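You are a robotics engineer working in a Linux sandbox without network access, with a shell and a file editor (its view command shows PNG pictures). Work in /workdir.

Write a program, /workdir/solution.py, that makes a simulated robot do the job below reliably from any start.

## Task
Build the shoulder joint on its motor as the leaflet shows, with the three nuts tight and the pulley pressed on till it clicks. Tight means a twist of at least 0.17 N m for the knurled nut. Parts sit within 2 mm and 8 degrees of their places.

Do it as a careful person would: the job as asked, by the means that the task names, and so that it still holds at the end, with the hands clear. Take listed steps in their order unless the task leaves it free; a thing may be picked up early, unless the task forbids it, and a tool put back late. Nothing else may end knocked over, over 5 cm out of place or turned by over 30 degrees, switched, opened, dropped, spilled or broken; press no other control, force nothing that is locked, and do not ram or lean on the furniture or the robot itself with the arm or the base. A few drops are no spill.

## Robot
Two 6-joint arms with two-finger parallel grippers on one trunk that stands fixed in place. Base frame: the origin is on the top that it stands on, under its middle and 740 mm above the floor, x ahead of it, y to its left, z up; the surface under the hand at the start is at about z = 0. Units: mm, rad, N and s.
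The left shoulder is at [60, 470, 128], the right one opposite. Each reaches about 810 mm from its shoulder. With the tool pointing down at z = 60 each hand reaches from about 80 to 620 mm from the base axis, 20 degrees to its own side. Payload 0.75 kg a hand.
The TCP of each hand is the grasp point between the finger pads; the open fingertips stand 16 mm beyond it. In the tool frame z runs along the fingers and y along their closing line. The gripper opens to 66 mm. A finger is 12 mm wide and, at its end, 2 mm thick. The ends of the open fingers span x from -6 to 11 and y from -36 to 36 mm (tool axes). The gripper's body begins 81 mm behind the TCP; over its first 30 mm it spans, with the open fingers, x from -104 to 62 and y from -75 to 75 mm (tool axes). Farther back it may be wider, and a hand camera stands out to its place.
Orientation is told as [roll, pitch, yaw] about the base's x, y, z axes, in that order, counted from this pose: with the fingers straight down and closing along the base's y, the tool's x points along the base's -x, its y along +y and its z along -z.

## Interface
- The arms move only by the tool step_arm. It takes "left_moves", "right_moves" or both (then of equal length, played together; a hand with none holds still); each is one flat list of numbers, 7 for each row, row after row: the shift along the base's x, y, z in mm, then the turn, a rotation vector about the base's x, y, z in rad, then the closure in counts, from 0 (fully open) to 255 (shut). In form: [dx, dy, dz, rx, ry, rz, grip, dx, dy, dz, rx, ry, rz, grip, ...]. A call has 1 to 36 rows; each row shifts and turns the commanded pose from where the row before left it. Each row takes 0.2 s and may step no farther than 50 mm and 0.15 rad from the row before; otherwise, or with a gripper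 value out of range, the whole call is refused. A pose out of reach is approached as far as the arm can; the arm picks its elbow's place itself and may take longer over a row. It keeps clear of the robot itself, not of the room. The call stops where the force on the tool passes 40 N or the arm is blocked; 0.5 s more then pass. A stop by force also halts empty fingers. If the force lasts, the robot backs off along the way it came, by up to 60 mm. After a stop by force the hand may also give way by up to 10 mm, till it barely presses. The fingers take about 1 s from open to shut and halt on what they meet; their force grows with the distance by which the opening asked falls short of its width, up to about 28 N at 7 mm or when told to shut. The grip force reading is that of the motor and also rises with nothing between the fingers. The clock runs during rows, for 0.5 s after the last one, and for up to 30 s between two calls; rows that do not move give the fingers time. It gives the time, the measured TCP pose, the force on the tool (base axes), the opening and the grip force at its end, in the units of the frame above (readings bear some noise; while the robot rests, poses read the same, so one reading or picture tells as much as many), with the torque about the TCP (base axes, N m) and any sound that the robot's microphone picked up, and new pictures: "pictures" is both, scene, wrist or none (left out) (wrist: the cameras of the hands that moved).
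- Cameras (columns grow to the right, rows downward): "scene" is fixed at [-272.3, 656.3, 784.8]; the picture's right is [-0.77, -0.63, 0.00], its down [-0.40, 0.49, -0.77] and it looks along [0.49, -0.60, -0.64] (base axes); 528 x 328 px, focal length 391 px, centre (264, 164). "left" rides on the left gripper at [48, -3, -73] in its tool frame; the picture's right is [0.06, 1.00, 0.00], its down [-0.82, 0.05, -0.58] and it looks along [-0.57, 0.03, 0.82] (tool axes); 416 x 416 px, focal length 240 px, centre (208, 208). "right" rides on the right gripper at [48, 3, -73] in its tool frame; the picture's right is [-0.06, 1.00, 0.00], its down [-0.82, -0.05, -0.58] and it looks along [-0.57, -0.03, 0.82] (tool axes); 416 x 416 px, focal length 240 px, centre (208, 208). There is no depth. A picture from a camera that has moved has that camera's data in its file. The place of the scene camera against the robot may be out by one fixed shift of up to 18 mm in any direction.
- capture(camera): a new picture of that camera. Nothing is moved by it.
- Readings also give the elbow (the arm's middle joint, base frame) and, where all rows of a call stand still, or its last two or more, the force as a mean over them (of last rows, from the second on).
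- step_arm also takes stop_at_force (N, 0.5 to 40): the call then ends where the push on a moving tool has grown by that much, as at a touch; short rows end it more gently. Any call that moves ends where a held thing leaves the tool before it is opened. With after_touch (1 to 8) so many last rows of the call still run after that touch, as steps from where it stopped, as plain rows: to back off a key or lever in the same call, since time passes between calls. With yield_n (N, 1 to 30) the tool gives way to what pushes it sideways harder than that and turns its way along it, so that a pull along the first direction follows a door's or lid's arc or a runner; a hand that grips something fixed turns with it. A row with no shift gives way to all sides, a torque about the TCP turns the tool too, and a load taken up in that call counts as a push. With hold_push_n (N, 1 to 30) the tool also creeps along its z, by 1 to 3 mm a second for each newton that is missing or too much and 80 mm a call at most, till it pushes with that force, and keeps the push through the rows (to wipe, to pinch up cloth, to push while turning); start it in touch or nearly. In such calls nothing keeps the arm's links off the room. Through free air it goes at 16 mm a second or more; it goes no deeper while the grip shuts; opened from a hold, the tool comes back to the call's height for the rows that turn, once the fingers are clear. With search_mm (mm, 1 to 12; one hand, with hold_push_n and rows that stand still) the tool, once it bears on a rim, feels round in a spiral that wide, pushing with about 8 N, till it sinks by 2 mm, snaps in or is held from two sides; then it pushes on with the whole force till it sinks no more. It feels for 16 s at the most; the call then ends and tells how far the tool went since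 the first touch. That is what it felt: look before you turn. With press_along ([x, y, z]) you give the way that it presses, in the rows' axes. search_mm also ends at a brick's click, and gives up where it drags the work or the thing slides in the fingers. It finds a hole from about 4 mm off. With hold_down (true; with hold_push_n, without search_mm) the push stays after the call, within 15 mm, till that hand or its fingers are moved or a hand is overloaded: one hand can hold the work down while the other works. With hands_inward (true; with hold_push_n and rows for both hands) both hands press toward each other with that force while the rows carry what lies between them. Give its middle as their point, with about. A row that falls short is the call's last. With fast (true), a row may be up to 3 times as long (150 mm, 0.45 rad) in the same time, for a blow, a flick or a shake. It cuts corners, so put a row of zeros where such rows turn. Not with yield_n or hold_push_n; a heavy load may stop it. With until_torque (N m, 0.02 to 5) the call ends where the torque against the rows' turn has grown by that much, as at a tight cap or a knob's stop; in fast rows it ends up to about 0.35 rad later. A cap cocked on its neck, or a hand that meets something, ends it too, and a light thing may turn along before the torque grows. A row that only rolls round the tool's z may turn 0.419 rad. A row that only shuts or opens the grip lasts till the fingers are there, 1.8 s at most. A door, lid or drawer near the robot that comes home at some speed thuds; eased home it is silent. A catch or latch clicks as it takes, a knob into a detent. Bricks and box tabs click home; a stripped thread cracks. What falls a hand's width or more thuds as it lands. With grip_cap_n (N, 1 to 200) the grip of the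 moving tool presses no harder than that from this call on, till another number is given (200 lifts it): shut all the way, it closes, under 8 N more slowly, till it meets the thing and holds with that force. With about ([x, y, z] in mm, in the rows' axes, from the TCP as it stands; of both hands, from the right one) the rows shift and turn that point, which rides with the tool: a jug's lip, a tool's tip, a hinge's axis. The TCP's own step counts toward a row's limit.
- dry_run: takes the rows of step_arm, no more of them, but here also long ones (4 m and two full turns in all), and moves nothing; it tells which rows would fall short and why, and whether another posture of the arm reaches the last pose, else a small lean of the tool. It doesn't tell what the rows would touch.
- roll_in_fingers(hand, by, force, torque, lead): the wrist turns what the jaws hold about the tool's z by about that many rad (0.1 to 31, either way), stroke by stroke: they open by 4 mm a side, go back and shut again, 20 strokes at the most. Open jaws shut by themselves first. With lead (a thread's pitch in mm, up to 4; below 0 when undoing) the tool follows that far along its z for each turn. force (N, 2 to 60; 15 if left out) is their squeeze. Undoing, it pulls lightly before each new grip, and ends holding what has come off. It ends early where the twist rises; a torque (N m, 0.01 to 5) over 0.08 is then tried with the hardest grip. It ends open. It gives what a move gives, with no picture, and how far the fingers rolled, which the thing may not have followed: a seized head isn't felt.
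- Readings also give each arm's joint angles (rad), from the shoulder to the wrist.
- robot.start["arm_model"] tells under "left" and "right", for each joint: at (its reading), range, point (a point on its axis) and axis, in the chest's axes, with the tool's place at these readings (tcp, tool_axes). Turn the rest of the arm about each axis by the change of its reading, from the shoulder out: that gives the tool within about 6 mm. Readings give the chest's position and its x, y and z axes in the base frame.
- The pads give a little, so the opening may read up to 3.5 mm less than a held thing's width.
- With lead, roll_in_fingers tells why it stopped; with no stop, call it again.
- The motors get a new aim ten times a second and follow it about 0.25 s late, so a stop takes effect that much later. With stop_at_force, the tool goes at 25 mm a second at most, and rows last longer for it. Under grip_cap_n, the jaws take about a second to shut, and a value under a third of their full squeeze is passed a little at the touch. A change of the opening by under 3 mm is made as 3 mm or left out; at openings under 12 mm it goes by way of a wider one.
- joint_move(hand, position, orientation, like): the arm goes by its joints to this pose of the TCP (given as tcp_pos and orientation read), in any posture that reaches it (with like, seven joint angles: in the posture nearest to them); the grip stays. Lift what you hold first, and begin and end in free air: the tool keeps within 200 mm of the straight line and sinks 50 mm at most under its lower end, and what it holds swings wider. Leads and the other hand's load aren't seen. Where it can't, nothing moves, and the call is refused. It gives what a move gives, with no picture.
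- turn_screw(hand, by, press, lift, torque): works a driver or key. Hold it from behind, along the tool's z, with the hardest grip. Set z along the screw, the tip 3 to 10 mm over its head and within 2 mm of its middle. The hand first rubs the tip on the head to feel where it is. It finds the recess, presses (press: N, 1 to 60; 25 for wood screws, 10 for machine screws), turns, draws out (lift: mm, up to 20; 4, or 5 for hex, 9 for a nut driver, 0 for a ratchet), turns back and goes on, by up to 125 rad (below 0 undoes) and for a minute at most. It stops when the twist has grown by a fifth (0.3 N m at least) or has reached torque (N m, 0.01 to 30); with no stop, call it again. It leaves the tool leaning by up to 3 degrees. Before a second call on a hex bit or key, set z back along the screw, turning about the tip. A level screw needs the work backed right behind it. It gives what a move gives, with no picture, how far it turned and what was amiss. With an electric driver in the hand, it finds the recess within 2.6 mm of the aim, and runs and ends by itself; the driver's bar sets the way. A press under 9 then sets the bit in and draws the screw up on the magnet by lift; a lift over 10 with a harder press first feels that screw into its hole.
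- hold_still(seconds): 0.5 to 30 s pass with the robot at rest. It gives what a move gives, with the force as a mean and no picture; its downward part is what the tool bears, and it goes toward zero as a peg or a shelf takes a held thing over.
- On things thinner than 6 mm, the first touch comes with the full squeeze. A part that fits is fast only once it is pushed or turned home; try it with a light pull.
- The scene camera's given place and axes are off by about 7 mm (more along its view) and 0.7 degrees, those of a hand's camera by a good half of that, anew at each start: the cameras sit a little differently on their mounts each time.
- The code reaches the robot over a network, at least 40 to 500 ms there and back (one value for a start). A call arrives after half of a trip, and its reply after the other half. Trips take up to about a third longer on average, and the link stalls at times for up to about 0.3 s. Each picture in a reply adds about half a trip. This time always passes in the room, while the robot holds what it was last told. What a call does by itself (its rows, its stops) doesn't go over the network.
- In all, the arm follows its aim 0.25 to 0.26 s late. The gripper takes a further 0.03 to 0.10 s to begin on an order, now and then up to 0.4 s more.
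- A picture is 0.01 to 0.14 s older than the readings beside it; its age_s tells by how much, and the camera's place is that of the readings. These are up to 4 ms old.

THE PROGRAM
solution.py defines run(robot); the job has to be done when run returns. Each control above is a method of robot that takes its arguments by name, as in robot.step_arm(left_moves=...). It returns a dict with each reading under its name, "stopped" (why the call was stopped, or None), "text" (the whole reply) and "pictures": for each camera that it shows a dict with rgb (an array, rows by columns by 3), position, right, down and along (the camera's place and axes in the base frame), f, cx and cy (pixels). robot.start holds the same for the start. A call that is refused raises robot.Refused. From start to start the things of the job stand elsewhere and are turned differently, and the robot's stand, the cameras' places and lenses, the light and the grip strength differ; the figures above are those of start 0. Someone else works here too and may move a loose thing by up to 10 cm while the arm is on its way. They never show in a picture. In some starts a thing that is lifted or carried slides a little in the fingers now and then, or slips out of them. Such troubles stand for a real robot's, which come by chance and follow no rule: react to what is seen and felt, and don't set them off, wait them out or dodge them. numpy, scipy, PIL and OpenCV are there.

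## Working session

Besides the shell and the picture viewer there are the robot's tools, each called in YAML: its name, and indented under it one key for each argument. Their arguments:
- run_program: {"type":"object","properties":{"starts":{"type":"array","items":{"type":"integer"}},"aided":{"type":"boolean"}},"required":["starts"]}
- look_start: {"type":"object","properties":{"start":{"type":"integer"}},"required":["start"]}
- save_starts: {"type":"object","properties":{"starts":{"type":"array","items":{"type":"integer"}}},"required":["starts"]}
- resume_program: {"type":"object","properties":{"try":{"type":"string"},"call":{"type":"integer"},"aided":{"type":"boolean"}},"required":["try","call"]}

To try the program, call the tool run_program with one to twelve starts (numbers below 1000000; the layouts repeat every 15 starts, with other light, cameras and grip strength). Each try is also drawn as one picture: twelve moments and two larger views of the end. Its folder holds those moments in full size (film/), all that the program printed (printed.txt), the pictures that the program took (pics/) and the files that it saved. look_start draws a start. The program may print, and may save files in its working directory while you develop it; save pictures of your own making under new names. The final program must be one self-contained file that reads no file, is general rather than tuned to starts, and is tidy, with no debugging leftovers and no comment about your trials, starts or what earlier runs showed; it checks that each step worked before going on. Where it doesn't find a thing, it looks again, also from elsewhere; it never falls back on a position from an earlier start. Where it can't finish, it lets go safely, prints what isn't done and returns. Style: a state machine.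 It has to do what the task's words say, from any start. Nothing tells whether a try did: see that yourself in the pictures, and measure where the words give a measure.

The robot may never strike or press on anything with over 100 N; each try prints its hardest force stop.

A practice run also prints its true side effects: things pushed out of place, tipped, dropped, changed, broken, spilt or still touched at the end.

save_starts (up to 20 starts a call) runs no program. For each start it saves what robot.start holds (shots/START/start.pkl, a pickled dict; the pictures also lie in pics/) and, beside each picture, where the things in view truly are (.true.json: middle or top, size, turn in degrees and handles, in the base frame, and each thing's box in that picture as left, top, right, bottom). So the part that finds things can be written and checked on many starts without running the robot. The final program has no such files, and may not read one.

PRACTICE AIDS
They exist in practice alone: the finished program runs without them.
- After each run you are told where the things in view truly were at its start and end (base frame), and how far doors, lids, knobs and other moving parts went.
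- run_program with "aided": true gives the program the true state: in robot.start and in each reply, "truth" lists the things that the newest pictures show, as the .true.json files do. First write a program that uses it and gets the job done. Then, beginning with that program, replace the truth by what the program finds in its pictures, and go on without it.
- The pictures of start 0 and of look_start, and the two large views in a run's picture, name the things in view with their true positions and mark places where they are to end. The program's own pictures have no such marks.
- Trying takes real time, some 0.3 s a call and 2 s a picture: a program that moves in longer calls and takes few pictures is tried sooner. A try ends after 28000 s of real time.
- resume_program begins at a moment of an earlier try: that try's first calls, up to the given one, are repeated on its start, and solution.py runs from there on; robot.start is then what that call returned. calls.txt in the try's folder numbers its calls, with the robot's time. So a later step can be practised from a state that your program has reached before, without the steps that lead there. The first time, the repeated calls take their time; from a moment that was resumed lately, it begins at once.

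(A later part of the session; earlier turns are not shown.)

```bash
cd /workdir/dev; ls; nproc; uptime; cat src/60_find.py
```

```text
_cfg.py
a1.py
a10.py
a11.py
a12.py
a13.py
a14.py
a15.py
a2.py
a3.py
a4.py
a5.py
a6.py
a7.py
a8.py
a9.py
an1.py
an2.py
build.sh
c49.py
c54.py
cal.py
clean.sh
cov.py
cov2.py
devhooks.py
dr.py
dr2.py
dr3.py
dr4.py
e1.py
e10.py
e2.py
e3.py
e4.py
e5.py
e6.py
e7.py
e8.py
e9.py
f1.py
f2.py
f3.py
f4.py
f5.py
f6.py
f7.py
f8.py
g1.py
g2.py
g3.py
g4.py
g5.py
g6.py
g7.py
g8.py
h1.py
h2.py
h3.py
h4.py
h5.py
ins.py
k1.py
k2.py
kin.py
ld.py
lib.py
mk.py
mont.py
p1.py
p2.py
p3.py
p4.py
p5.py
p6.py
pf.py
plot.py
q1.py
q2.py
q3.py
q4.py
q5.py
q6.py
q7.py
q8.py
q9.py
res.py
rp.py
se.py
sm.py
snap.py
solution_033.py
src
src_019
src_024
src_027
src_030
src_031
src_033
st.py
t1.py
t10.py
t11.py
t12.py
t2.py
t3.py
t4.py
t5.py
t6.py
t7.py
t8.py
t9.py
tr.py
tr.sh
v.py
vis0.py
x1.py
x10.py
x2.py
x3.py
x4.py
x5.py
x6.py
x7.py
x8.py
x9.py
xlib.py
2
 20:28:41 up 21:25,  0 users,  load average: 0.93, 0.51, 0.21


# ---------------------------------------------------------------- finding loose parts

def coloured(kind, rgb, white, shaded=False):
    """Which of these colours a part of this kind can have."""
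    hue, saturation, value = np.moveaxis(cv2.cvtColor((rgb / white).astype(np.float32), cv2.COLOR_RGB2HSV), -1, 0)
    if kind.hues is None:
        return (saturation < .25) & (shaded | ((value < .7) if kind is SLEEVE else (value > .5)))
    low, high = kind.hues
    return ((hue - low) % 360 < high - low) & (saturation > .3)


def painted_right(picture, kind, pose):
    """Whether the picture shows, on top of a part at this pose, a colour that its kind can have."""
    points = app(pose, [kind.middle + polar(np.mean(kind.paint), k * PI / 12, kind.level) for k in range(24)])
    if pose[2, 2] < .7:
        radius = .3 * min(kind.length, kind.width) if pose[2, 2] > -.7 else 8
        points = app(pose, kind.centre) + [polar(radius, k) for k in range(24)]
    points = points[picture.shows(points)]
    return len(points) > 0 and coloured(kind, picture.sample(picture.project(points)[None]), picture.white, True).mean() > .25


def leeway(kind, pose, turn):
    """How far a fit may stray from a resting pose, in the part's own axes."""
    if abs(pose[2, 2]) < .7:
        return .7, 4, 4, .2, .003, .001
    return 4, 4, .7, .003, .003, turn if kind.period and kind is not HUB else .001


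def fit_resting(picture, kind, at, level, posture=STANDING, turns=None):
    """Fits a part that rests with its centre near this point, however it is turned."""
    if turns is None:
        turns = np.arange(0, kind.period, 4 / abs(kind.shape.points[:, :2]).max()) if kind.period and kind is not HUB else [0]
    poses = [kind.resting(at, level, turn, posture) for turn in turns]
    spread = leeway(kind, poses[0], .5)
    T = max((picture.fit(kind.shape, T, spread, reaches=(3, 2, 1.5)) for T in poses), key=lambda fit: fit.score).pose
    prior = kind.resting(app(T, kind.centre), level, yaw_of(T), posture)
    return Sighting(kind, picture.fit(kind.shape, T, spread, prior, (1.5, 1, .8)), level, posture)


def best_turn(picture, kind, fit, spread):
    """This fit, unless the part clearly fits better when it is turned a little."""
    if not kind.period or kind is HUB:
        return fit
    step = 4 / abs(kind.shape.points[:, :2]).max()
    turns = [upright(kind.middle, side * turn) @ frame(-kind.middle) for turn in np.arange(step, .55, step) for side in (-1, 1)]
    other = max((picture.fit(kind.shape, fit.pose @ turn, spread) for turn in turns), key=lambda other: other.score)
    return other if other.score > fit.score + .04 else fit


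class Sighting:
    """A loose part: its pose, the level of what it rests on, and its posture there."""

    def __init__(self, kind, fit, level, posture=STANDING):
        self.kind, self.pose, self.score, self.level, self.posture = kind, fit.pose, fit.score, level, posture

    @property
    def at(self):
        return app(self.pose, self.kind.centre)


def comb(picture, kind, near, half, level, posture):
    """Tries a part's outline all round a point, turned every way; gives the best matches."""
    seen, steps = [], np.arange(-(half // 70), half // 70 + 1) * 70
    for x, y, turn in product(steps, steps, np.arange(16) * PI / 8):
        T = kind.resting(near + (x, y, 0), level, turn, posture)
        if picture.shows(app(T, kind.shape.points)).any():
            at = app(picture.slide(kind.shape, T, 32), kind.centre)
            eye = picture.pose[:3, 3]
            at = eye + (at - eye) * (app(T, kind.centre) - eye)[2] / (at - eye)[2]
            item = fit_resting(picture, kind, at, level, posture, [turn])
            if picture.shows(app(item.pose, kind.shape.points)).mean() > .8 and painted_right(picture, kind, item.pose):
                seen.append(item)
    return sorted(seen, key=lambda item: -item.score)[:2]


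def spot(picture, kind, near, half, least, level, posture):
    """The parts of one kind that rest in this way within half of a point, as far as this picture shows them."""
    if posture == TOPPLED:
        seen = comb(picture, kind, near, half, level, posture)
    elif posture == LYING:
        plan, angles = Plan(picture, level + kind.width / 2, near, half + 30, .8), np.arange(16) * PI / 16
        scores = np.array([plan.squareness(kind.length, kind.width, angle) for angle in angles])
        found = plan.peaks(scores.max(0) * coloured(kind, plan.colour(-1, 4), picture.white), .7 * least, 12)[:8]
        seen = [fit_resting(picture, kind, at, level, posture, angles[scores[:, i, j].argmax()] + np.array([0, PI]))
                for at, (i, j) in found]
    else:
        plan = Plan(picture, level + kind.level, near, half + 30, .8)
        score = np.mean([plan.roundness(r) for r in kind.rings], 0) * coloured(kind, plan.colour(*kind.paint), picture.white)
        seen = [fit_resting(picture, kind, at, level, posture) for at, _ in plan.peaks(score, .7 * least + .23, 12)[:8]]
    return [item for item in seen if item.score > least]


def spot_fallen(picture, kind, near, half, least, levels):
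    return [item for level in levels for posture in [STANDING] + TUMBLES.get(kind, [])
            for item in spot(picture, kind, near, half, least, level, posture)]


def take_stock(arm, seen):
    """Adds sightings to the arm's stock; of those at one place, the clearest is kept."""
    seen, arm.stock = sorted(seen + arm.stock, key=lambda item: -item.score), []
    for item in seen:
        loose = gap_xy(item.pose, arm.motor) > 72 and norm(item.at[:2]) > 60
        if loose and all(norm((item.at - other.at)[:2]) > 12 for other in arm.stock):
            arm.stock.append(item)


def bare_spot(picture, near, drawback):
    """The middle of the barest patch of the table round a point; drawback tells what else speaks against a place."""
    plan = Plan(picture, 0, near, 170, 2.)
    clutter = cv2.filter2D(np.hypot(plan.cos2, plan.sin2) + .3 * (1 - plan.valid), -1, plan.kernel(-2, 60)[0])
    cells = [(i, j) for i in range(35, 136, 10) for j in range(35, 136, 10)]
    return plan.point(min(cells, key=lambda cell: 1000 * clutter[cell] + drawback(plan.point(cell))))


def pin_turn(picture, hub):
    """The hub's turn at which the picture shows its pins, and by how much that beats any other."""
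    pins = hub_pins()
    fits = [picture.fit(pins, upright(hub[:3, 3], turn), (.05, .05, .05, .001, .001, .05), reaches=(1.5, 1, .8))
            for turn in np.arange(24) * HUB.period / 24]
    best = max(fits, key=lambda fit: fit.score)
    rival = max(fit.score for fit in fits if abs(wrap(yaw_of(fit.pose) - yaw_of(best.pose), HUB.period)) > .17)
    return yaw_of(best.pose), best.score - rival
```

```bash
cd /workdir/dev; cat src/80_job.py; cat c54.py; cat c49.py
```

```text
# ---------------------------------------------------------------- the job, as a state machine

# Views that cover an arm's half of the table: how far ahead, how far to its own side, and the hand's roll.
FIRST_SURVEY = ((270, 90, 0), (70, 170, 0), (50, 290, -1.1), (130, 290, 0), (290, 250, 0), (260, 380, 0))
NEXT_SURVEY = ((180, 110, 0), (75, 180, -.3), (40, 270, -1.4), (100, 260, 0),
               (180, 330, 0), (340, 350, 0), (370, 200, 0), (330, 50, 0))
LEANS = (0, .07, .14, .21, .3, -.07, -.14)
HOVER, CRUISE = 45., 135.           # the tool's height over a grip, and over the table while it travels
NUT_GAP = 38.                       # the fingers' opening round a nut on its stud
THREAD = 38.3                       # rad that a nut turns from the stud's end to its seat, at 1 mm a turn
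SNUG, TIGHT, FIRM = .09, .17, .21   # N m beyond what it takes to turn a free nut
SETBACKS = 8                        # so many are borne for each part


class Job:
    """Each state is a method that does one thing, checks it and returns the next state."""

    def __init__(self, robot):
        self.robot = robot
        self.arms = {hand: Arm(robot, hand) for hand in ('left', 'right')}
        self.arm = None
        self.todo, self.done = list(STEPS), []
        self.part = self.grip = self.seat = self.held = self.target = self.relay = self.remedy = None
        self.fallen = set()
        self.afresh()

    def afresh(self):
        self.setbacks, self.searches, self.letdowns, self.tried = 0, 0, [], []
        self.on_motor = self.captive = self.fastened = self.clung = False
        self.strokes, self.bouts, self.turn_left = 0, 0, THREAD

    def say(self, text):
        print(f"{max(arm.reply.get('t', 0) for arm in self.arms.values()):5.0f} s  {text}")

    def advance(self, state):
        try:
            return state()
        except (Trouble, self.robot.Refused) as trouble:
            self.say(f'{state.__name__}: {trouble}')
            debug('TROUBLE', why=str(trouble))
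            self.setbacks, self.remedy = self.setbacks + 1, getattr(trouble, 'remedy', None)
            if state in (self.give_up, self.finish):
                return self.report
            return self.recover if self.setbacks <= SETBACKS else self.give_up

    # ---- what is known

    @property
    def step(self):
        return self.todo[0]

    @property
    def kind(self):
        return self.step.kind

    def assembly(self):
        shape = motor_shape()
        for step in self.done:
            shape.add(step.kind.shape, step.seat)
        return shape

    def obstacles(self):
        shape = Shape().solid(68, 0, PLATE, *self.arm.motor[:2, 3]).add(self.assembly(), self.arm.motor, edges=False)
        for item in self.arm.stock:
            if item is not self.part:
                shape.add(item.kind.shape, item.pose, edges=False)
        return shape

    def lowest(self, seat):
        """The lowest pose that the part gets to on its way to this seat while it is held."""
        return raised(self.arm.motor @ seat, self.step.goals[-1][2] - seat[2, 3] - 1)

    def tool_at(self, point, lean=0.):
        """The tool pose that has the held part at a point of the motor, turned as on its seat."""
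        tilt = rot(polar(lean, self.step.low_side + PI / 2))
        return self.target @ frame(point, tilt @ self.seat[:3, :3]) @ inv(self.held)

    def where(self):
        """The held part's origin in the motor's frame."""
        return (inv(self.target) @ self.arm.pose @ self.held)[:3, 3]

    def holding(self):
        return self.held is not None and -6 < self.arm.gap - self.kind.width < 2.5

    def is_home(self, error):
        if self.kind in (NUT, PULLEY):
            return self.fastened and error[2] < 2.5
        return error[2] < 1.8 and abs(error[5]) < .12

    # ---- looking

    def look_at_motor(self, picture):
        """Where the motor is in this picture; None if it is not near its place."""
        shape, motor = self.assembly(), self.arm.motor
        fit = picture.fit(shape, motor, (2, 2, .7, .004, .004, .02))
        for turn in (0, -.07, .07, -.14, .14):
            if fit.score < .56:
                T = picture.slide(shape, motor @ upright((0, 0, 0), turn), 40)
                other = picture.fit(shape, T, (10, 10, .7, .004, .004, .1))
                fit = other if other.score > fit.score + .05 else fit
        debug('motor', score=fit.score, d=diff(inv(motor) @ fit.pose))
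        if fit.score > CLEAR and (gap_xy(fit.pose, motor) > 2.5 or abs(wrap(yaw_of(fit.pose) - yaw_of(motor))) > .02):
            self.follow_motor(fit.pose)
        return fit.pose if fit.score > FAINT else None

    def follow_motor(self, pose):
        change = upright((*pose[:2, 3], PLATE), yaw_of(pose)) @ inv(self.arm.motor)
        debug('MOTOR MOVED')
        for arm in self.arms.values():
            arm.motor = None if arm.motor is None else change @ arm.motor

    def look_at_held(self, picture):
        """Finds how the part sits in the fingers, in which it may have slid or swung."""
        kind, tool = self.kind, self.arm.pose
        if not self.holding():
            raise Trouble(f'the {kind.name} is not in the fingers')
        turn = .03 if kind.period and kind is not HUB else .001
        fit = picture.fit(kind.shape, tool @ self.held, (1, 1, .8, .03, .03, turn))
        fit = best_turn(picture, kind, fit, (1, 1, .8, .03, .03, turn))
        if fit.score < .6:
            pads = frame((PAD_MIDDLE, 0, 13))
            for swing in (0, -.12, .12, -.25, .25):
                T = picture.slide(kind.shape, tool @ pads @ bump([0, 0, 0, 0, swing, 0]) @ inv(pads) @ self.held, 16)
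                other = picture.fit(kind.shape, T, (3, 3, 3, .06, .06, 3 * turn))
                fit = other if other.score > fit.score + .06 else fit
        debug('held', score=fit.score, d=diff(inv(self.held) @ inv(tool) @ fit.pose), gap=self.arm.gap)
        if fit.score > FAINT:
            self.held = inv(tool) @ fit.pose
        picture.in_front = [(kind.shape, tool @ self.held)]

    def look_at_both(self):
        picture = self.arm.picture()
        self.look_at_held(picture)
        self.target = self.look_at_motor(picture)
        if self.target is None:
            raise Trouble('the motor is not where it was', self.relocate)

    def lose_sight(self):
        self.letdowns.append(self.part.at)
        self.arm.stock = []
        if len(self.letdowns) > 1:
            self.fallen.add(self.kind)
        raise Trouble(f'the {self.kind.name} is not as it was seen')

    def look_at_part(self, picture):
        """Finds where the chosen part now stands, if it is still there."""
        kind, part = self.kind, self.part
        prior = kind.resting(part.at, part.level, yaw_of(part.pose), part.posture)
        fit = picture.fit(kind.shape, picture.slide(kind.shape, part.pose, 20), leeway(kind, prior, .05), prior)
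        fit = best_turn(picture, kind, fit, leeway(kind, prior, .05))
        debug('refit', score=fit.score, d=diff(inv(part.pose) @ fit.pose), z=fit.pose[2, 3], paint=painted_right(picture, kind, fit.pose))
        if fit.score < FAINT or not painted_right(picture, kind, fit.pose):
            self.lose_sight()
        part.pose = fit.pose

    def look_at_seat(self, picture):
        """Finds the part on its seat or on the way there: its fit, and how far it is off the seat."""
        step, kind = self.step, self.kind
        picture.in_front = [(kind.shape, self.arm.motor @ step.seat)]
        motor = self.look_at_motor(picture)
        if motor is None:
            return None, None
        seat = motor @ step.seat
        picture.in_front = [(self.assembly(), motor)]
        fit = picture.fit(kind.shape, seat, (.4, .4, 1.5, .01, .01, .02))
        for rise in np.arange(2.5, step.entry[2] - step.seat[2, 3] + 2, 2.5):
            other = picture.fit(kind.shape, raised(seat, rise), (.6, .6, 1.5, .04, .04, .03))
            fit = other if other.score > fit.score + .05 else fit
        fit = best_turn(picture, kind, fit, (.4, .4, 1.5, .01, .01, .03))
        debug('check', score=fit.score, d=diff(inv(seat) @ fit.pose), paint=painted_right(picture, kind, fit.pose))
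        return fit, diff(inv(seat) @ fit.pose)

    # ---- moving

    def travel(self, goal, look=True):
        hang = 0 if self.held is None else max(0, self.kind.bite)
        self.arm.move(*route(self.arm, goal, CRUISE + hang), look=look)

    def rest_pose(self, arm):
        side = np.sign(arm.shoulder[1])
        return hanging((250, side * 300, 220), -side * .73)

    def shift(self, path):
        """Leads the held part through these small offsets (x, y, z, turn) from where it is."""
        steps = self.arm.fine_steps(self.held[:3, 3]) @ frame(R=self.target[:3, :3])
        self.arm.nudge([steps @ offset for offset in path])

    def sink(self, goal, stirring):
        """Lowers the held part to a point, pressing lightly; where it sticks, it is stirred and twisted to and fro."""
        step, rounds = self.step, 0
        for _ in range(30):
            miss = goal - self.where()
            if miss[2] > -.7 or rounds == step.rounds or not self.holding():
                break
            turn = rotvec(self.tool_at(goal)[:3, :3] @ self.arm.pose[:3, :3].T)[2] * bool(self.kind.period)
            if stirring:
                path, vigour = [], min(1 + .4 * rounds, 2.4)
                for k in range(16):
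                    radius = step.stir * vigour * min(1, (k + 1) / 2, (15 - k) / 6)
                    x, y, _ = miss + polar(radius, step.low_side + (-1) ** rounds * k * PI / 5)
                    twist = step.twist * min(vigour, 1.5) * np.sin((k + 1) * PI / 4) * (-1) ** (rounds // 2)
                    path.append((x, y, -(2, 3, 1.5)[rounds % 3] * min(1, (k + 1) / 2), turn + twist))
                self.shift(path)
            else:
                self.shift([(miss[0], miss[1], max(miss[2] - .5, -5) * k, turn) for k in (.3, .7, 1)])
            sunk = (goal - self.where() - miss)[2]
            debug('rock' if stirring else 'sink', off=self.where() - goal, z=self.where()[2], Fz=self.arm.reply[self.arm.hand + '_ft_force'][2])
            rounds += stirring
            stirring = sunk < 1.2 or (stirring and step.lean > 0)
        return self.where()[2] < goal[2] + .7

    def let_go(self):
        """Opens and rises; a part that has clung to a finger before is first wrung off it."""
        arm, room = self.arm, 25 if self.kind is PULLEY and self.captive else 5
        arm.relax()
        arm.grip(max(arm.gap, self.kind.width + room), more=True)
        for turn in (.2, -.2) * self.clung:
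            arm.roll_by(turn, more=True)
        self.held = None
        arm.move(raised(arm.pose, 15), raised(arm.pose, HOVER), free=False, more=True)
        arm.grip(66.5, look=True)

    # ---- states: finding and fetching a part

    def start(self):
        for arm in self.arms.values():
            arm.bend()
            arm.jump(self.rest_pose(arm))
        return self.next_part

    def next_part(self):
        """Each kind of part has its hand; the other one helps out if that has searched in vain twice."""
        if not self.todo:
            return self.finish
        arm = next(arm for hand, arm in self.arms.items() if (hand == self.kind.hand) != (self.searches == 2))
        if self.arm not in (None, arm):
            self.travel(self.rest_pose(self.arm), look=False)
        self.arm, self.part = arm, None
        if arm.motor is None:
            calibrate(arm)
        return self.choose if any(item.kind is self.kind for item in arm.stock) else self.survey

    def survey(self):
        """Looks over the arm's side of the table; after a vain search, from nearer and more places."""
        arm, again, least = self.arm, min(self.searches, 1), max(.45, .57 - .08 * self.searches)
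        arm.stock = []
        side = np.sign(arm.shoulder[1])
        for x, y, roll in NEXT_SURVEY if again else FIRST_SURVEY:
            at = np.array([x, y * side, 0.])
            self.travel(arm.viewpoint(at, 310 - 40 * again, side * (roll + .5 * (self.searches > 2)), .12, -110))
            picture = arm.picture()
            take_stock(arm, [item for kind in KINDS for item in spot(picture, kind, at, 210, least, kind.rest, STANDING)])
            if self.kind in self.fallen:
                take_stock(arm, spot_fallen(picture, self.kind, at, 210, least, [BOARD / 2]))
        debug('stock', items=[(s.kind.name, *map(int, s.at[:2]), round(s.score, 2), round(s.posture, 1)) for s in arm.stock])
        if not any(item.kind is self.kind for item in arm.stock):
            self.searches += 1
            self.fallen.add(self.kind)
            raise Trouble(f'no {self.kind.name} was found')
        return self.choose

    def choose(self):
        def promise(item):
            return item.score - .3 * (item.posture != STANDING) - .3 * sum(norm((item.at - at)[:2]) < 10 for at in self.letdowns)
        self.part = max((item for item in self.arm.stock if item.kind is self.kind), key=promise)
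        if self.kind is HUB and self.part.posture == STANDING:
            return self.find_pins
        return self.examine if self.kind in self.fallen else self.plan_grip

    def examine(self):
        """Looks from near by at a part that may have fallen, to see how it lies and on what."""
        arm, kind, obstacles = self.arm, self.kind, self.obstacles()
        views = [arm.viewpoint(self.part.at, 140, roll, pitch, -55) for roll in np.arange(-4, 5) / 2 for pitch in (0, .2)]
        self.travel(min(views, key=lambda T: awkwardness(arm, T, 66, obstacles)))
        seen = spot_fallen(arm.picture(), kind, self.part.at, 15, FAINT, sorted({0, BOARD, kind.rest}))
        debug('examine', seen=[(*map(int, s.at), round(s.score, 2), s.level, round(s.posture, 1)) for s in seen])
        if not seen:
            self.lose_sight()
        part = max(seen, key=lambda item: item.score)
        arm.stock, self.part = [part if item is self.part else item for item in arm.stock], part
        return self.find_pins if kind is HUB and part.posture == STANDING else self.plan_grip

    def find_pins(self):
        """Looks under the hub's flange from the side to see how its pins stand."""
        arm, part = self.arm, self.part
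        obstacles, votes = self.obstacles(), []
        views = [hanging(part.pose[:3, 3] + polar(-62, turn, 62), turn) for turn in np.arange(24) * PI / 12]
        views = [T for T in views if awkwardness(arm, T, 66, obstacles) < 100]
        for view in sorted(views, key=lambda T: awkwardness(arm, T, 66, obstacles))[:9:2]:
            if arm.reaches(*route(arm, view, CRUISE)):
                self.travel(view)
                picture = arm.picture()
                fit = fit_resting(picture, HUB, picture.slide(HUB.shape, part.pose, 20)[:3, 3], part.level)
                if fit.score < FAINT:
                    self.lose_sight()
                votes.append(pin_turn(picture, fit.pose))
                debug('pins', score=fit.score, turn=np.degrees(votes[-1][0]), margin=votes[-1][1])
< truncated lines 300-405 >
...room = (self.obstacles().distance(app(self.lowest(self.seat) @ inv(held), tool_points(arm.gap)))
                         for held in (self.grip, self.held))
        debug('room', planned=planned, room=room)
        if room < min(0, planned) - 1.2:
            raise Trouble(f'the {self.kind.name} has slid in the fingers', self.plan_relay)
        arm.settle(self.tool_at(step.entry + (0, 0, 2.5), step.lean), self.held[:3, 3], .55, .01 if self.kind.period else 1.)
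        debug('hover', off=self.where() - step.entry)
        return self.insert

    def insert(self):
        arm, step = self.arm, self.step
        for k, goal in enumerate(step.goals):
            for _ in range(5 if k else 0):
                before = self.where()[2]
                if before < goal[2] + 6.7:
                    break
                arm.move(self.tool_at((*goal[:2], max(before - 8, goal[2] + 3.7)), .7 * step.lean), free=False)
                debug('down', off=self.where() - goal, z=self.where()[2], Fz=arm.reply[arm.hand + '_ft_force'][2])
                if before - self.where()[2] < 1.5:
                    break
            if not self.sink(goal, step.lean > 0 and k > 0):
                if goal is step.goals[-1] and self.where()[2] < goal[2] + (4 if k else 2):
                    break
                raise Trouble(f'the {self.kind.name} sticks {self.where()[2] - step.seat[2, 3]:.1f} mm above its seat')
        if step.goals[-1][2] < step.seat[2, 3] + 1.5:
            self.shift([(0, 0, -2, 0), (0, 0, -5, 0)])
            debug('seated', off=self.where() - step.seat[:3, 3], Fz=arm.reply[arm.hand + '_ft_force'][2])
        return {NUT: self.catch_thread, PULLEY: self.press}.get(self.kind, self.release)

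    def release(self):
        self.let_go()
        return self.check

    def check(self):
        fit, error = self.look_at_seat(self.arm.picture())
        return self.tick_off if fit and fit.score > CLEAR and self.is_home(error) else self.feel_fingers

    def feel_fingers(self):
        """Shuts the fingers to feel whether the part has come up with one of them."""
        self.arm.grip(0)
        self.held = self.grip
        if self.holding():
            self.captive, self.fastened, self.clung = False, False, True
            raise Trouble(f'the {self.kind.name} has clung to a finger', self.carry)
        self.held = None
        self.arm.grip(66.5)
        return self.inspect

    def inspect(self):
        """Looks at the seat from other sides; a part that hangs above it is taken again."""
        arm, kind, fits = self.arm, self.kind, []
        for roll in (0, .9, -.9):
            self.travel(arm.viewpoint(app(arm.motor @ self.step.seat, (0, 0, kind.level)), 155, roll, 0, -45))
            fit, error = self.look_at_seat(arm.picture())
            fits.append(fit)
            if fit and fit.score > CLEAR:
                if self.is_home(error):
                    return self.tick_off
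                self.part = Sighting(kind, fit, fit.pose[2, 3])
                remedy = {NUT: self.reach_nut, PULLEY: self.press_top}.get(kind, self.plan_grip)
                raise Trouble(f'the {kind.name} is not home ({error[2]:.1f} mm high, turned by {error[5]:.2f} rad)', remedy)
        if not any(fits):
            raise Trouble('the motor is not where it was', self.relocate)
        if self.captive and kind is NUT:
            return self.tick_off if self.fastened else self.reach_nut
        self.on_motor = self.captive = self.fastened = False
        raise Trouble(f'the {kind.name} is not on the motor', self.survey)

    def tick_off(self):
        self.say(f'the {self.kind.name} is in place')
        self.done.append(self.todo.pop(0))
        self.afresh()
        return self.next_part

    # ---- states: fastening

    def room_to_turn(self):
        return max(0, self.arm.roll - sweep(self.arm, NUT_GAP)[0])

    def wind(self, turn, press=0.):
        """Turns the held nut clockwise by a little, round its own axis."""
        self.shift([(0, 0, -press, -turn * k) for k in (.4, .8, 1)])
        self.turn_left -= turn

    def catch_thread(self):
        """Gives the nut its first turn, then pulls lightly to feel that the thread holds it."""
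        self.turn_left, self.captive = THREAD, True
        for _ in range(3):
            self.wind(min(.4, self.room_to_turn()), 1.)
            debug('wind', off=self.where() - self.step.seat[:3, 3], twist=self.arm.twist, Fz=self.arm.reply['left_ft_force'][2])
        before = self.where()[2]
        self.shift([(0, 0, 2, 0), (0, 0, 4.5, 0)])
        debug('pull', rose=self.where()[2] - before, Fz=self.arm.reply['left_ft_force'][2])
        if self.where()[2] - before > 2.2 or not self.holding():
            self.captive = False
            raise Trouble('the thread has not taken the nut')
        return self.regrip

    def reach_nut(self):
        """Brings the open fingers back round a nut that is on its stud."""
        arm, self.captive, self.fastened = self.arm, True, False
        nut = app(arm.motor @ self.step.seat, (0, 0, max(0, self.turn_left) / (2 * PI)))
        tool = upright(nut, arm.heading(nut)) @ inv(in_hand(0, (0, 0, NUT.bite)))
        self.travel(raised(tool, HOVER))
        arm.grip(NUT_GAP, more=True)
        arm.move(tool)
        return self.regrip

    def regrip(self):
        """Opens, turns the hand back and looks whether the nut has come as far as its turns should have taken it.

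        It is then taken near the wrist's axis to be spun, or in the middle of the pads to be tightened."""
        arm = self.arm
        self.strokes += 1
        if self.strokes > 50:
            raise Trouble('the nut does not run down its thread', self.give_up)
        arm.relax()
        arm.grip(NUT_GAP, more=True)
        self.held = None
        arm.roll_by(sweep(arm, NUT_GAP)[1] - arm.roll, look=True)
        fit, error = self.look_at_seat(arm.picture())
        if fit is None:
            raise Trouble('the motor is not where it was', self.relocate)
        if fit.score > CLEAR:
            self.turn_left = np.clip(self.turn_left, 2 * PI * (error[2] - 1.4), 2 * PI * (error[2] + 1.4))
        nut = upright(app(fit.pose, (0, 0, max(0, self.turn_left) / (2 * PI) - error[2])), yaw_of(arm.pose))
        along = .3 if self.turn_left > 4.2 else PAD_MIDDLE
        tool = nut @ inv(frame((along, 0, 16 + NUT.bite), DOWN))
        if tilt_of(arm.pose) > .035 or norm(arm.miss(tool)) > 5:
            arm.move(tool)
        arm.settle(tool, np.array([along, 0, 10]), .8)
        held = inv(arm.pose) @ nut
        arm.relax()
        arm.grip(0, more=True)
        self.held, self.target = frame((0, -held[1, 3], 0)) @ held, arm.motor
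        debug('regrip', left=self.turn_left, held=held[:3, 3], tilt=np.degrees(tilt_of(arm.pose)))
        return self.tighten if along == PAD_MIDDLE else self.run_down

    def run_down(self):
        """Spins the nut clockwise as far as the hand has room to, but not quite to its seat."""
        arm, turn = self.arm, min(self.room_to_turn(), self.turn_left - 3)
        self.turn_left -= turn
        arm.roll_by(-turn)
        debug('spin', turn=turn, left=self.turn_left, twist=arm.twist, gap=arm.gap, off=self.where() - self.step.seat[:3, 3])
        if not self.holding():
            raise Trouble('the fingers missed the nut')
        resists = self.turn_left < 10 and arm.twist > np.median(arm.drags or [arm.twist]) + 1.5 * SNUG
        if resists or arm.gap < NUT.width - 3:      # on a nut that bears already, the pads may ride over the knurls
            self.turn_left = 0
        else:
            arm.drags.append(arm.twist)
        return self.regrip

    def tighten(self):
        """Turns the nut on, in small steps once it bears, until it resists firmly.

        A seated nut makes the pads ride over its knurls, so the twist swells and ebbs; its peak is what counts."""
        arm, felt = self.arm, []
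        for _ in range(30):
            turn = .08 if felt else .3
            if self.room_to_turn() < (.01 if felt else turn):
                break
            self.wind(turn)
            if not self.holding():
                raise Trouble('the fingers missed the nut')
            twist = arm.twist - np.median(arm.drags or [0])
            debug('turn', twist=twist, raw=arm.twist, left=self.turn_left, gap=arm.gap, off=self.where() - self.step.seat[:3, 3], roll=arm.roll)
            if felt or twist > SNUG:
                felt.append(twist)
            if max(felt[:-3], default=0) > FIRM or len(felt) == 12:
                break
        if len(felt) > 3:
            self.fastened = max(felt) > max(TIGHT, FIRM - .02 * self.bouts)
            self.bouts += 1
            self.say(f'the nut has taken a twist of {max(felt):.2f} N m')
        return self.release if self.fastened else self.regrip

    def push_home(self, point, hardest):
        """Presses down, harder each time, until a click is heard."""
        arm, self.captive = self.arm, True
        for force in np.arange(3, hardest, 3):
            arm.push(force, point)
            debug('push', force=force, F=arm.reply['right_ft_force'], z=app(inv(arm.motor) @ arm.pose, point), clicks=arm.clicks, tilt=np.degrees(tilt_of(arm.pose)))
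            if arm.clicks:
                self.say('the pulley has clicked')
                self.fastened = True
                break

    def press(self):
        self.arm.clicks = 0
        self.push_home(self.held[:3, 3], 19)
        return self.release

    def press_top(self):
        """Presses on the pulley with the tips of the shut fingers."""
        arm, tip = self.arm, np.array([PAD_MIDDLE, 0, 16])
        top = app(self.part.pose, (0, 0, PULLEY.level + 3))
        tool = hanging(top, arm.heading(top)) @ frame(-tip)
        self.travel(raised(tool, 25), look=False)
        arm.grip(0)
        arm.move(tool)
        arm.settle(tool, tip, 1)
        self.push_home(tip, 25)
        arm.move(raised(arm.pose, 15), raised(arm.pose, HOVER), free=False)
        arm.counts = 0
        return self.check

    # ---- states: setbacks and the end

    def recover(self):
        """Backs off into free air."""
        arm = self.arm
        if arm is None:
            return self.start
        if self.held is not None and (self.captive or not self.holding()):
            if not self.captive:
                self.fallen.add(self.kind)
            self.let_go()
        elif arm.pose[2, 3] < CRUISE:
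            arm.move(raised(arm.pose, 12), raised(arm.pose, min(HOVER, CRUISE + 15 - arm.pose[2, 3])), free=False)
        if arm.astray:
            arm.jump(raised(arm.pose, 10))
        return self.remedy or self.resume

    def resume(self):
        if self.holding():
            return self.plan_relay if self.setbacks % 3 == 0 and self.relay is None else self.carry
        self.held, self.arm.counts = None, 0
        return self.inspect if self.on_motor else self.next_part

    def relocate(self):
        """Finds the motor again after it has been moved."""
        arm, old = self.arm, self.arm.motor
        for roll in (0, .8, -.8):
            self.travel(arm.viewpoint(old[:3, 3], 270, roll, 0, -90))
            fit = find_motor(arm.picture(), self.assembly(), old[:3, 3])
            debug('relocate', score=fit.score)
            if fit.score > CLEAR:
                self.follow_motor(fit.pose)
                return self.resume
        raise Trouble('the motor was not found', self.relocate)

    def give_up(self):
        """Sets down what the fingers hold, where it came from, and moves clear."""
        arm = self.arm or self.arms['left']
        if self.holding() and not self.captive:
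            home = self.part.pose @ inv(self.held)
            self.travel(raised(home, HOVER))
            arm.move(raised(home, 1), free=False)
        if self.held is not None:
            self.let_go()
        self.arm = arm
        return self.finish

    def finish(self):
        self.travel(self.rest_pose(self.arm), look=False)
        return self.report

    def report(self):
        print('Not done: ' + ', '.join(step.kind.name for step in self.todo) if self.todo else 'The joint is built.')


def run(robot):
    job = Job(robot)
    state = job.start
    while state:
        state = job.advance(state)
from c49 import *
import sys,glob
d='/workdir/runs/034_start54'; arm=armof(54,'right')
ks=sorted(int(f.split('/')[-1][:3]) for f in glob.glob(d+'/pics/*right.png'))[1:]; it=iter(ks)
arm.grip=lambda gap,**k: load(arm,d,next(it),gap); arm.move=lambda *a,**k: load(arm,d,next(it),66)
calibrate(arm); print('motor',diff(arm.motor)); pickle.dump((arm.zero,arm.mount,arm.motor),open('/tmp/a54.pkl','wb'))
import time
for k in map(int,sys.argv[1:]):
    load(arm,d,k,66); p=arm.picture(); t=time.time(); ray=p.pose[:3,:3]@[0,-110/240,1]; at=p.pose[:3,3]-ray*p.pose[2,3]/ray[2]
    print(k,[(s.at.round(),round(s.score,2),round(yaw_of(s.pose),2)) for s in comb(p,HUB,at,210,4,TOPPLED)],'%.1fs'%(time.time()-t))
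from lib import *
import pickle,json
from PIL import Image
np.set_printoptions(precision=2,suppress=True,linewidth=200)
class R: pass
def armof(n,hand):
    r=R(); r.start=pickle.load(open(f'/workdir/shots/{n}/start.pkl','rb')); return Arm(r,hand)
def load(arm,d,k,gap):
    j=json.load(open(f'{d}/pics/{k:03d}_{arm.hand}.json')); j['rgb']=np.array(Image.open(f'{d}/pics/{k:03d}_{arm.hand}.png').convert('RGB'))
    cam=frame(j['position'],Rotation.from_matrix(np.transpose([j['right'],j['down'],j['along']])).as_matrix())
    arm.reading=cam@inv(arm.given_mount); z=arm.zero; arm.zero=0*z; arm.q=arm.joints(arm.reading); arm.zero=z; arm.gap=gap; arm.reply={'pictures':{arm.hand:j}}
if __name__=='__main__':
    arm=armof(49,'left'); d='/workdir/runs/034_start49'; seq=iter([(3,16),(4,40),(6,66)])
    arm.grip=lambda gap,**k: load(arm,d,*next(seq))
    m=find_mount(arm); print(len(m),[diff(inv(arm.given_mount)@T) for T,_ in m]); arm.mount=m[-1][0]
    load(arm,d,7,66); p=arm.picture(); near=np.array([190,0,PLATE])
    plan=Plan(p,PLATE,near,260,2.); sc=np.max([plan.roundness(r) for r in (62,64.7,67.5,70.3,73)],0)
    print([(a,round(float(sc[c]),2)) for a,c in plan.peaks(sc,.2,30)[:5]])
    f=find_motor(p,motor_shape(),near); print(f.score,diff(f.pose))
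    print(diff(adjust(arm,m,[(arm.q,inv(p.pose)@f.pose,f.firmness)])),arm.zero)
    shape=motor_shape(); spread=(20,20,20,.08,.08,1)
    for at in ([148,16,43.6],[390,-42,43.6]):
        fits=[p.fit(shape,upright(at,yaw),spread,reaches=(5,4,3,2,1.5,1)) for yaw in np.arange(15)*2*PI/45]
        T=max(fits,key=lambda f:f.score).pose
        fits=[p.fit(shape,T@upright((0,0,0),k*PI/3),spread) for k in range(6)]
        print([(round(f.score,2),len(p.outline(shape,f.pose)[0])) for f in fits],len(shape.points))
    for k,h in ((264,'right'),(267,'right'),(268,'right')):
        a=armof(54,h); load(a,'/workdir/runs/034_start54',k,30); print(k,a.reading[:3,3],tilt_of(a.reading),a.q)
```

```bash
cd /workdir/dev; grep -n "def slide" -A32 src/*.py | cut -d- -f3- | cut -c1-170; grep -n "HUB\b" src/[1-5]*.py | cut -c1-220; sed -n 296,410p src/80_job.py
```

```text
src/20_vision.py:174:    def slide(self, shape, T, reach):
        """Shifts pose T across the picture, by up to reach pixels, to where its outline matches best."""
        points, uv, normal = self.outline(shape, T)
        if len(points) < 12:
            return T
        soft = cv2.GaussianBlur(self.image, (0, 0), .7)
        gx, gy = cv2.Sobel(soft, -1, 1, 0) / 8, cv2.Sobel(soft, -1, 0, 1) / 8
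        votes = np.zeros((2 * reach + 1,) * 2, np.float32)
        sector = np.round(np.arctan2(normal[:, 1], normal[:, 0]) / (PI / 8)).astype(int) % 8
        for k in set(sector):
            c, s = float(np.cos(k * PI / 8)), float(np.sin(k * PI / 8))
            edge = np.maximum(norm(gx * c + gy * s, axis=2) - norm(gy * c - gx * s, axis=2), 0)
            edge = (edge / (edge + 4 * self.noise) * (self.hidden == 0)).astype(np.float32)
            edge = np.pad(cv2.GaussianBlur(edge, (0, 0), 1), reach)
            for u, v in np.round(uv[sector == k]).astype(int):
                votes += edge[v:v + 2 * reach + 1, u:u + 2 * reach + 1]
        v, u = np.unravel_index(votes.argmax(), votes.shape)
        depth = app(inv(self.pose) @ T, points)[:, 2].mean()
        return frame(self.pose[:3, :2] @ [u - reach, v - reach] * depth / self.f) @ T


class Plan:
    """A picture redrawn as seen from straight above, true to scale at one height."""

    def __init__(self, picture, z, middle, half, cell=1.):
        self.z, self.cell = z, cell
        self.corner = np.array(middle[:2]) - half
        steps = np.arange(0, 2 * half, cell)
        x, y = np.meshgrid(self.corner[0] + steps, self.corner[1] + steps)
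        points = np.dstack([x, y, z + 0 * x])
        self.image = picture.sample(picture.project(points))
        self.valid = picture.shows(points.reshape(-1, 3)).reshape(x.shape).astype(np.float32)
        gx, gy = cv2.Sobel(self.image, -1, 1, 0) / 8, cv2.Sobel(self.image, -1, 0, 1) / 8
src/30_models.py:164:HUB = Kind('hub', 'right', hub_shape(), None, 24, [22.9], (13, 21), 22, 28, period=FIFTH)
src/30_models.py:167:KINDS = [ORANGE_CAM, BLUE_CAM, ROLLER, SLEEVE, WASHER, NUT, ORANGE_DISC, BLUE_DISC, HUB, COVER, PULLEY]
src/30_models.py:168:TUMBLES = {ROLLER: [LYING], SLEEVE: [LYING], HUB: [TOPPLED],
src/30_models.py:193:          Step(HUB, (0, 0, 3), 21, (18.3, 6.3, 4), (-2, 0), twist=.03)]
                if fit.score < FAINT:
                    self.lose_sight()
                votes.append(pin_turn(picture, fit.pose))
                debug('pins', score=fit.score, turn=np.degrees(votes[-1][0]), margin=votes[-1][1])
                agreed = sum(margin * np.exp(5j * turn) for turn, margin in votes)
                if abs(agreed) > .12:
                    part.pose = upright(fit.pose[:3, 3], np.angle(agreed) / 5)
                    return self.plan_grip
        raise Trouble("the hub's pins cannot be seen where it stands", self.plan_relay)

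    def pick_grip(self, options):
        """Settles on a grip within reach, unlike those tried before, and gives the place that goes with it."""
        def cost(option):
            tool = option[1] @ inv(option[2])
            return option[0] + 30 * sum(norm(diff(inv(tool) @ other) / [30, 30, 30, .25, .25, .25]) < 1 for other in self.tried)
        for _ in range(min(10, len(options))):
            _, pose, held, place = min(options, key=cost)
            tool = pose @ inv(held)
            self.tried.append(tool)
            if self.arm.reaches(*route(self.arm, raised(tool, HOVER), CRUISE), tool):
                self.grip, self.part.pose = held, pose
                debug('choose', kind=self.kind.name, cost=_, at=self.part.at, roll=wrap(yaw_of(tool) - self.arm.heading(tool[:3, 3])), lean=tilt_of(tool))
                return place

    def plan_grip(self):
        """Picks the grip that suits both the part's place and its seat."""
        arm, kind, place = self.arm, self.kind, None
        if self.part.posture == STANDING:
            leans = (0,) if kind is NUT or kind.grips else LEANS
            place = self.pick_grip(upright_grips(arm, self.part, self.lowest(self.step.seat), leans, self.obstacles()))
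        if place is None:
            raise Trouble(f'the {kind.name} cannot go to its seat from where it is', self.plan_relay)
        self.seat, self.relay = upright(self.step.seat[:3, 3], yaw_of(inv(arm.motor) @ place)), None
        return self.approach

    def plan_relay(self):
        """Finds a bare spot on which the part is stood, so that it can be taken from there in a better grip."""
        def drawback(at):
            crowding = 3 * max(0, 100 - obstacles.distance(at[None])) + .5 * max(0, 260 - norm((at - arm.shoulder)[:2]))
            return crowding + awkwardness(arm, hanging(at + (0, 0, 20), arm.heading(at)), 66, obstacles)
        arm, part, obstacles = self.arm, self.part, self.obstacles()
        near = np.array([190, .5 * arm.shoulder[1], 0])
        self.travel(arm.viewpoint(near, 330, 0, .12, -110))
        at = bare_spot(arm.picture(), near, drawback)
        if self.holding():
            places = [frame(at) @ turn @ frame(-self.kind.middle) for turn in twins(ROLLER, np.eye(4))]
            self.relay = min(places, key=lambda T: awkwardness(arm, T @ inv(self.held), 66, obstacles))
            return self.set_down
        if part.posture == STANDING:
            self.relay = self.pick_grip(upright_grips(arm, part, upright(at), LEANS + (.38, -.3, .45, -.45), obstacles))
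        else:
            self.relay = self.pick_grip(righting_grips(arm, part, at, obstacles))
        debug('relay', at=at, ok=self.relay is not None)
        if self.relay is None:
            self.letdowns.append(part.at)
            self.searches += 1
            raise Trouble(f'the {self.kind.name} cannot be reached')
        return self.approach

    def approach(self):
        """Brings the open fingers over the part; a toppled hub's flange overhangs, so they come at that from the side."""
        self.arm.counts, tool = 0, self.part.pose @ inv(self.grip)
        self.travel(tool @ frame((0, 0, -HOVER)) if self.part.posture == TOPPLED else raised(tool, HOVER))
        self.look_at_part(self.arm.picture())
        return self.take

    def take(self):
        arm, kind, part = self.arm, self.kind, self.part
        arm.grip(kind.width + 9, more=True)
        arm.move(part.pose @ inv(self.grip), look=True)
        self.look_at_part(arm.picture())
        arm.settle(part.pose @ inv(self.grip), np.array([PAD_MIDDLE, 0, 12]), .7, .02)
        held = inv(arm.pose) @ part.pose
        arm.grip(0, more=True)
        debug('take', off=app(held, kind.middle) - app(self.grip, kind.middle))
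        self.held = frame((0, (app(self.grip, kind.centre) - app(held, kind.centre))[1], 0)) @ held
        arm.stock = [item for item in arm.stock if item is not part]
        arm.move(raised(arm.pose, 12), raised(arm.pose, HOVER), look=True, free=False)
        self.look_at_held(arm.picture())
        return self.carry

    def set_down(self):
        arm, self.on_motor = self.arm, False
        self.travel(raised(self.relay @ inv(self.held), 25))
        self.look_at_held(arm.picture())
        arm.move(raised(self.relay @ inv(self.held), 5))
        arm.move(raised(self.relay @ inv(self.held), -1), free=False)
        pose = arm.pose @ self.held
        self.let_go()
        self.relay = None
        pose = self.kind.resting(app(pose, self.kind.centre), 0, yaw_of(pose), STANDING)
        arm.stock.append(Sighting(self.kind, Fit(pose, 2.), 0))
        return self.choose

    # ---- states: putting it on the motor

    def carry(self):
        if self.relay is not None:
            return self.set_down
        top = max(solid[4] for solid in self.assembly().solids)
        self.target, self.on_motor = self.arm.motor, True
        self.travel(self.tool_at((*self.step.entry[:2], top + 8), self.step.lean))
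        self.look_at_both()
        return self.align

    def align(self):
        arm, step = self.arm, self.step
        arm.move(self.tool_at(step.entry + (0, 0, 3.5), step.lean), look=True)
        self.look_at_both()
        planned, room = (self.obstacles().distance(app(self.lowest(self.seat) @ inv(held), tool_points(arm.gap)))
                         for held in (self.grip, self.held))
        debug('room', planned=planned, room=room)
        if room < min(0, planned) - 1.2:
            raise Trouble(f'the {self.kind.name} has slid in the fingers', self.plan_relay)
        arm.settle(self.tool_at(step.entry + (0, 0, 2.5), step.lean), self.held[:3, 3], .55, .01 if self.kind.period else 1.)
```

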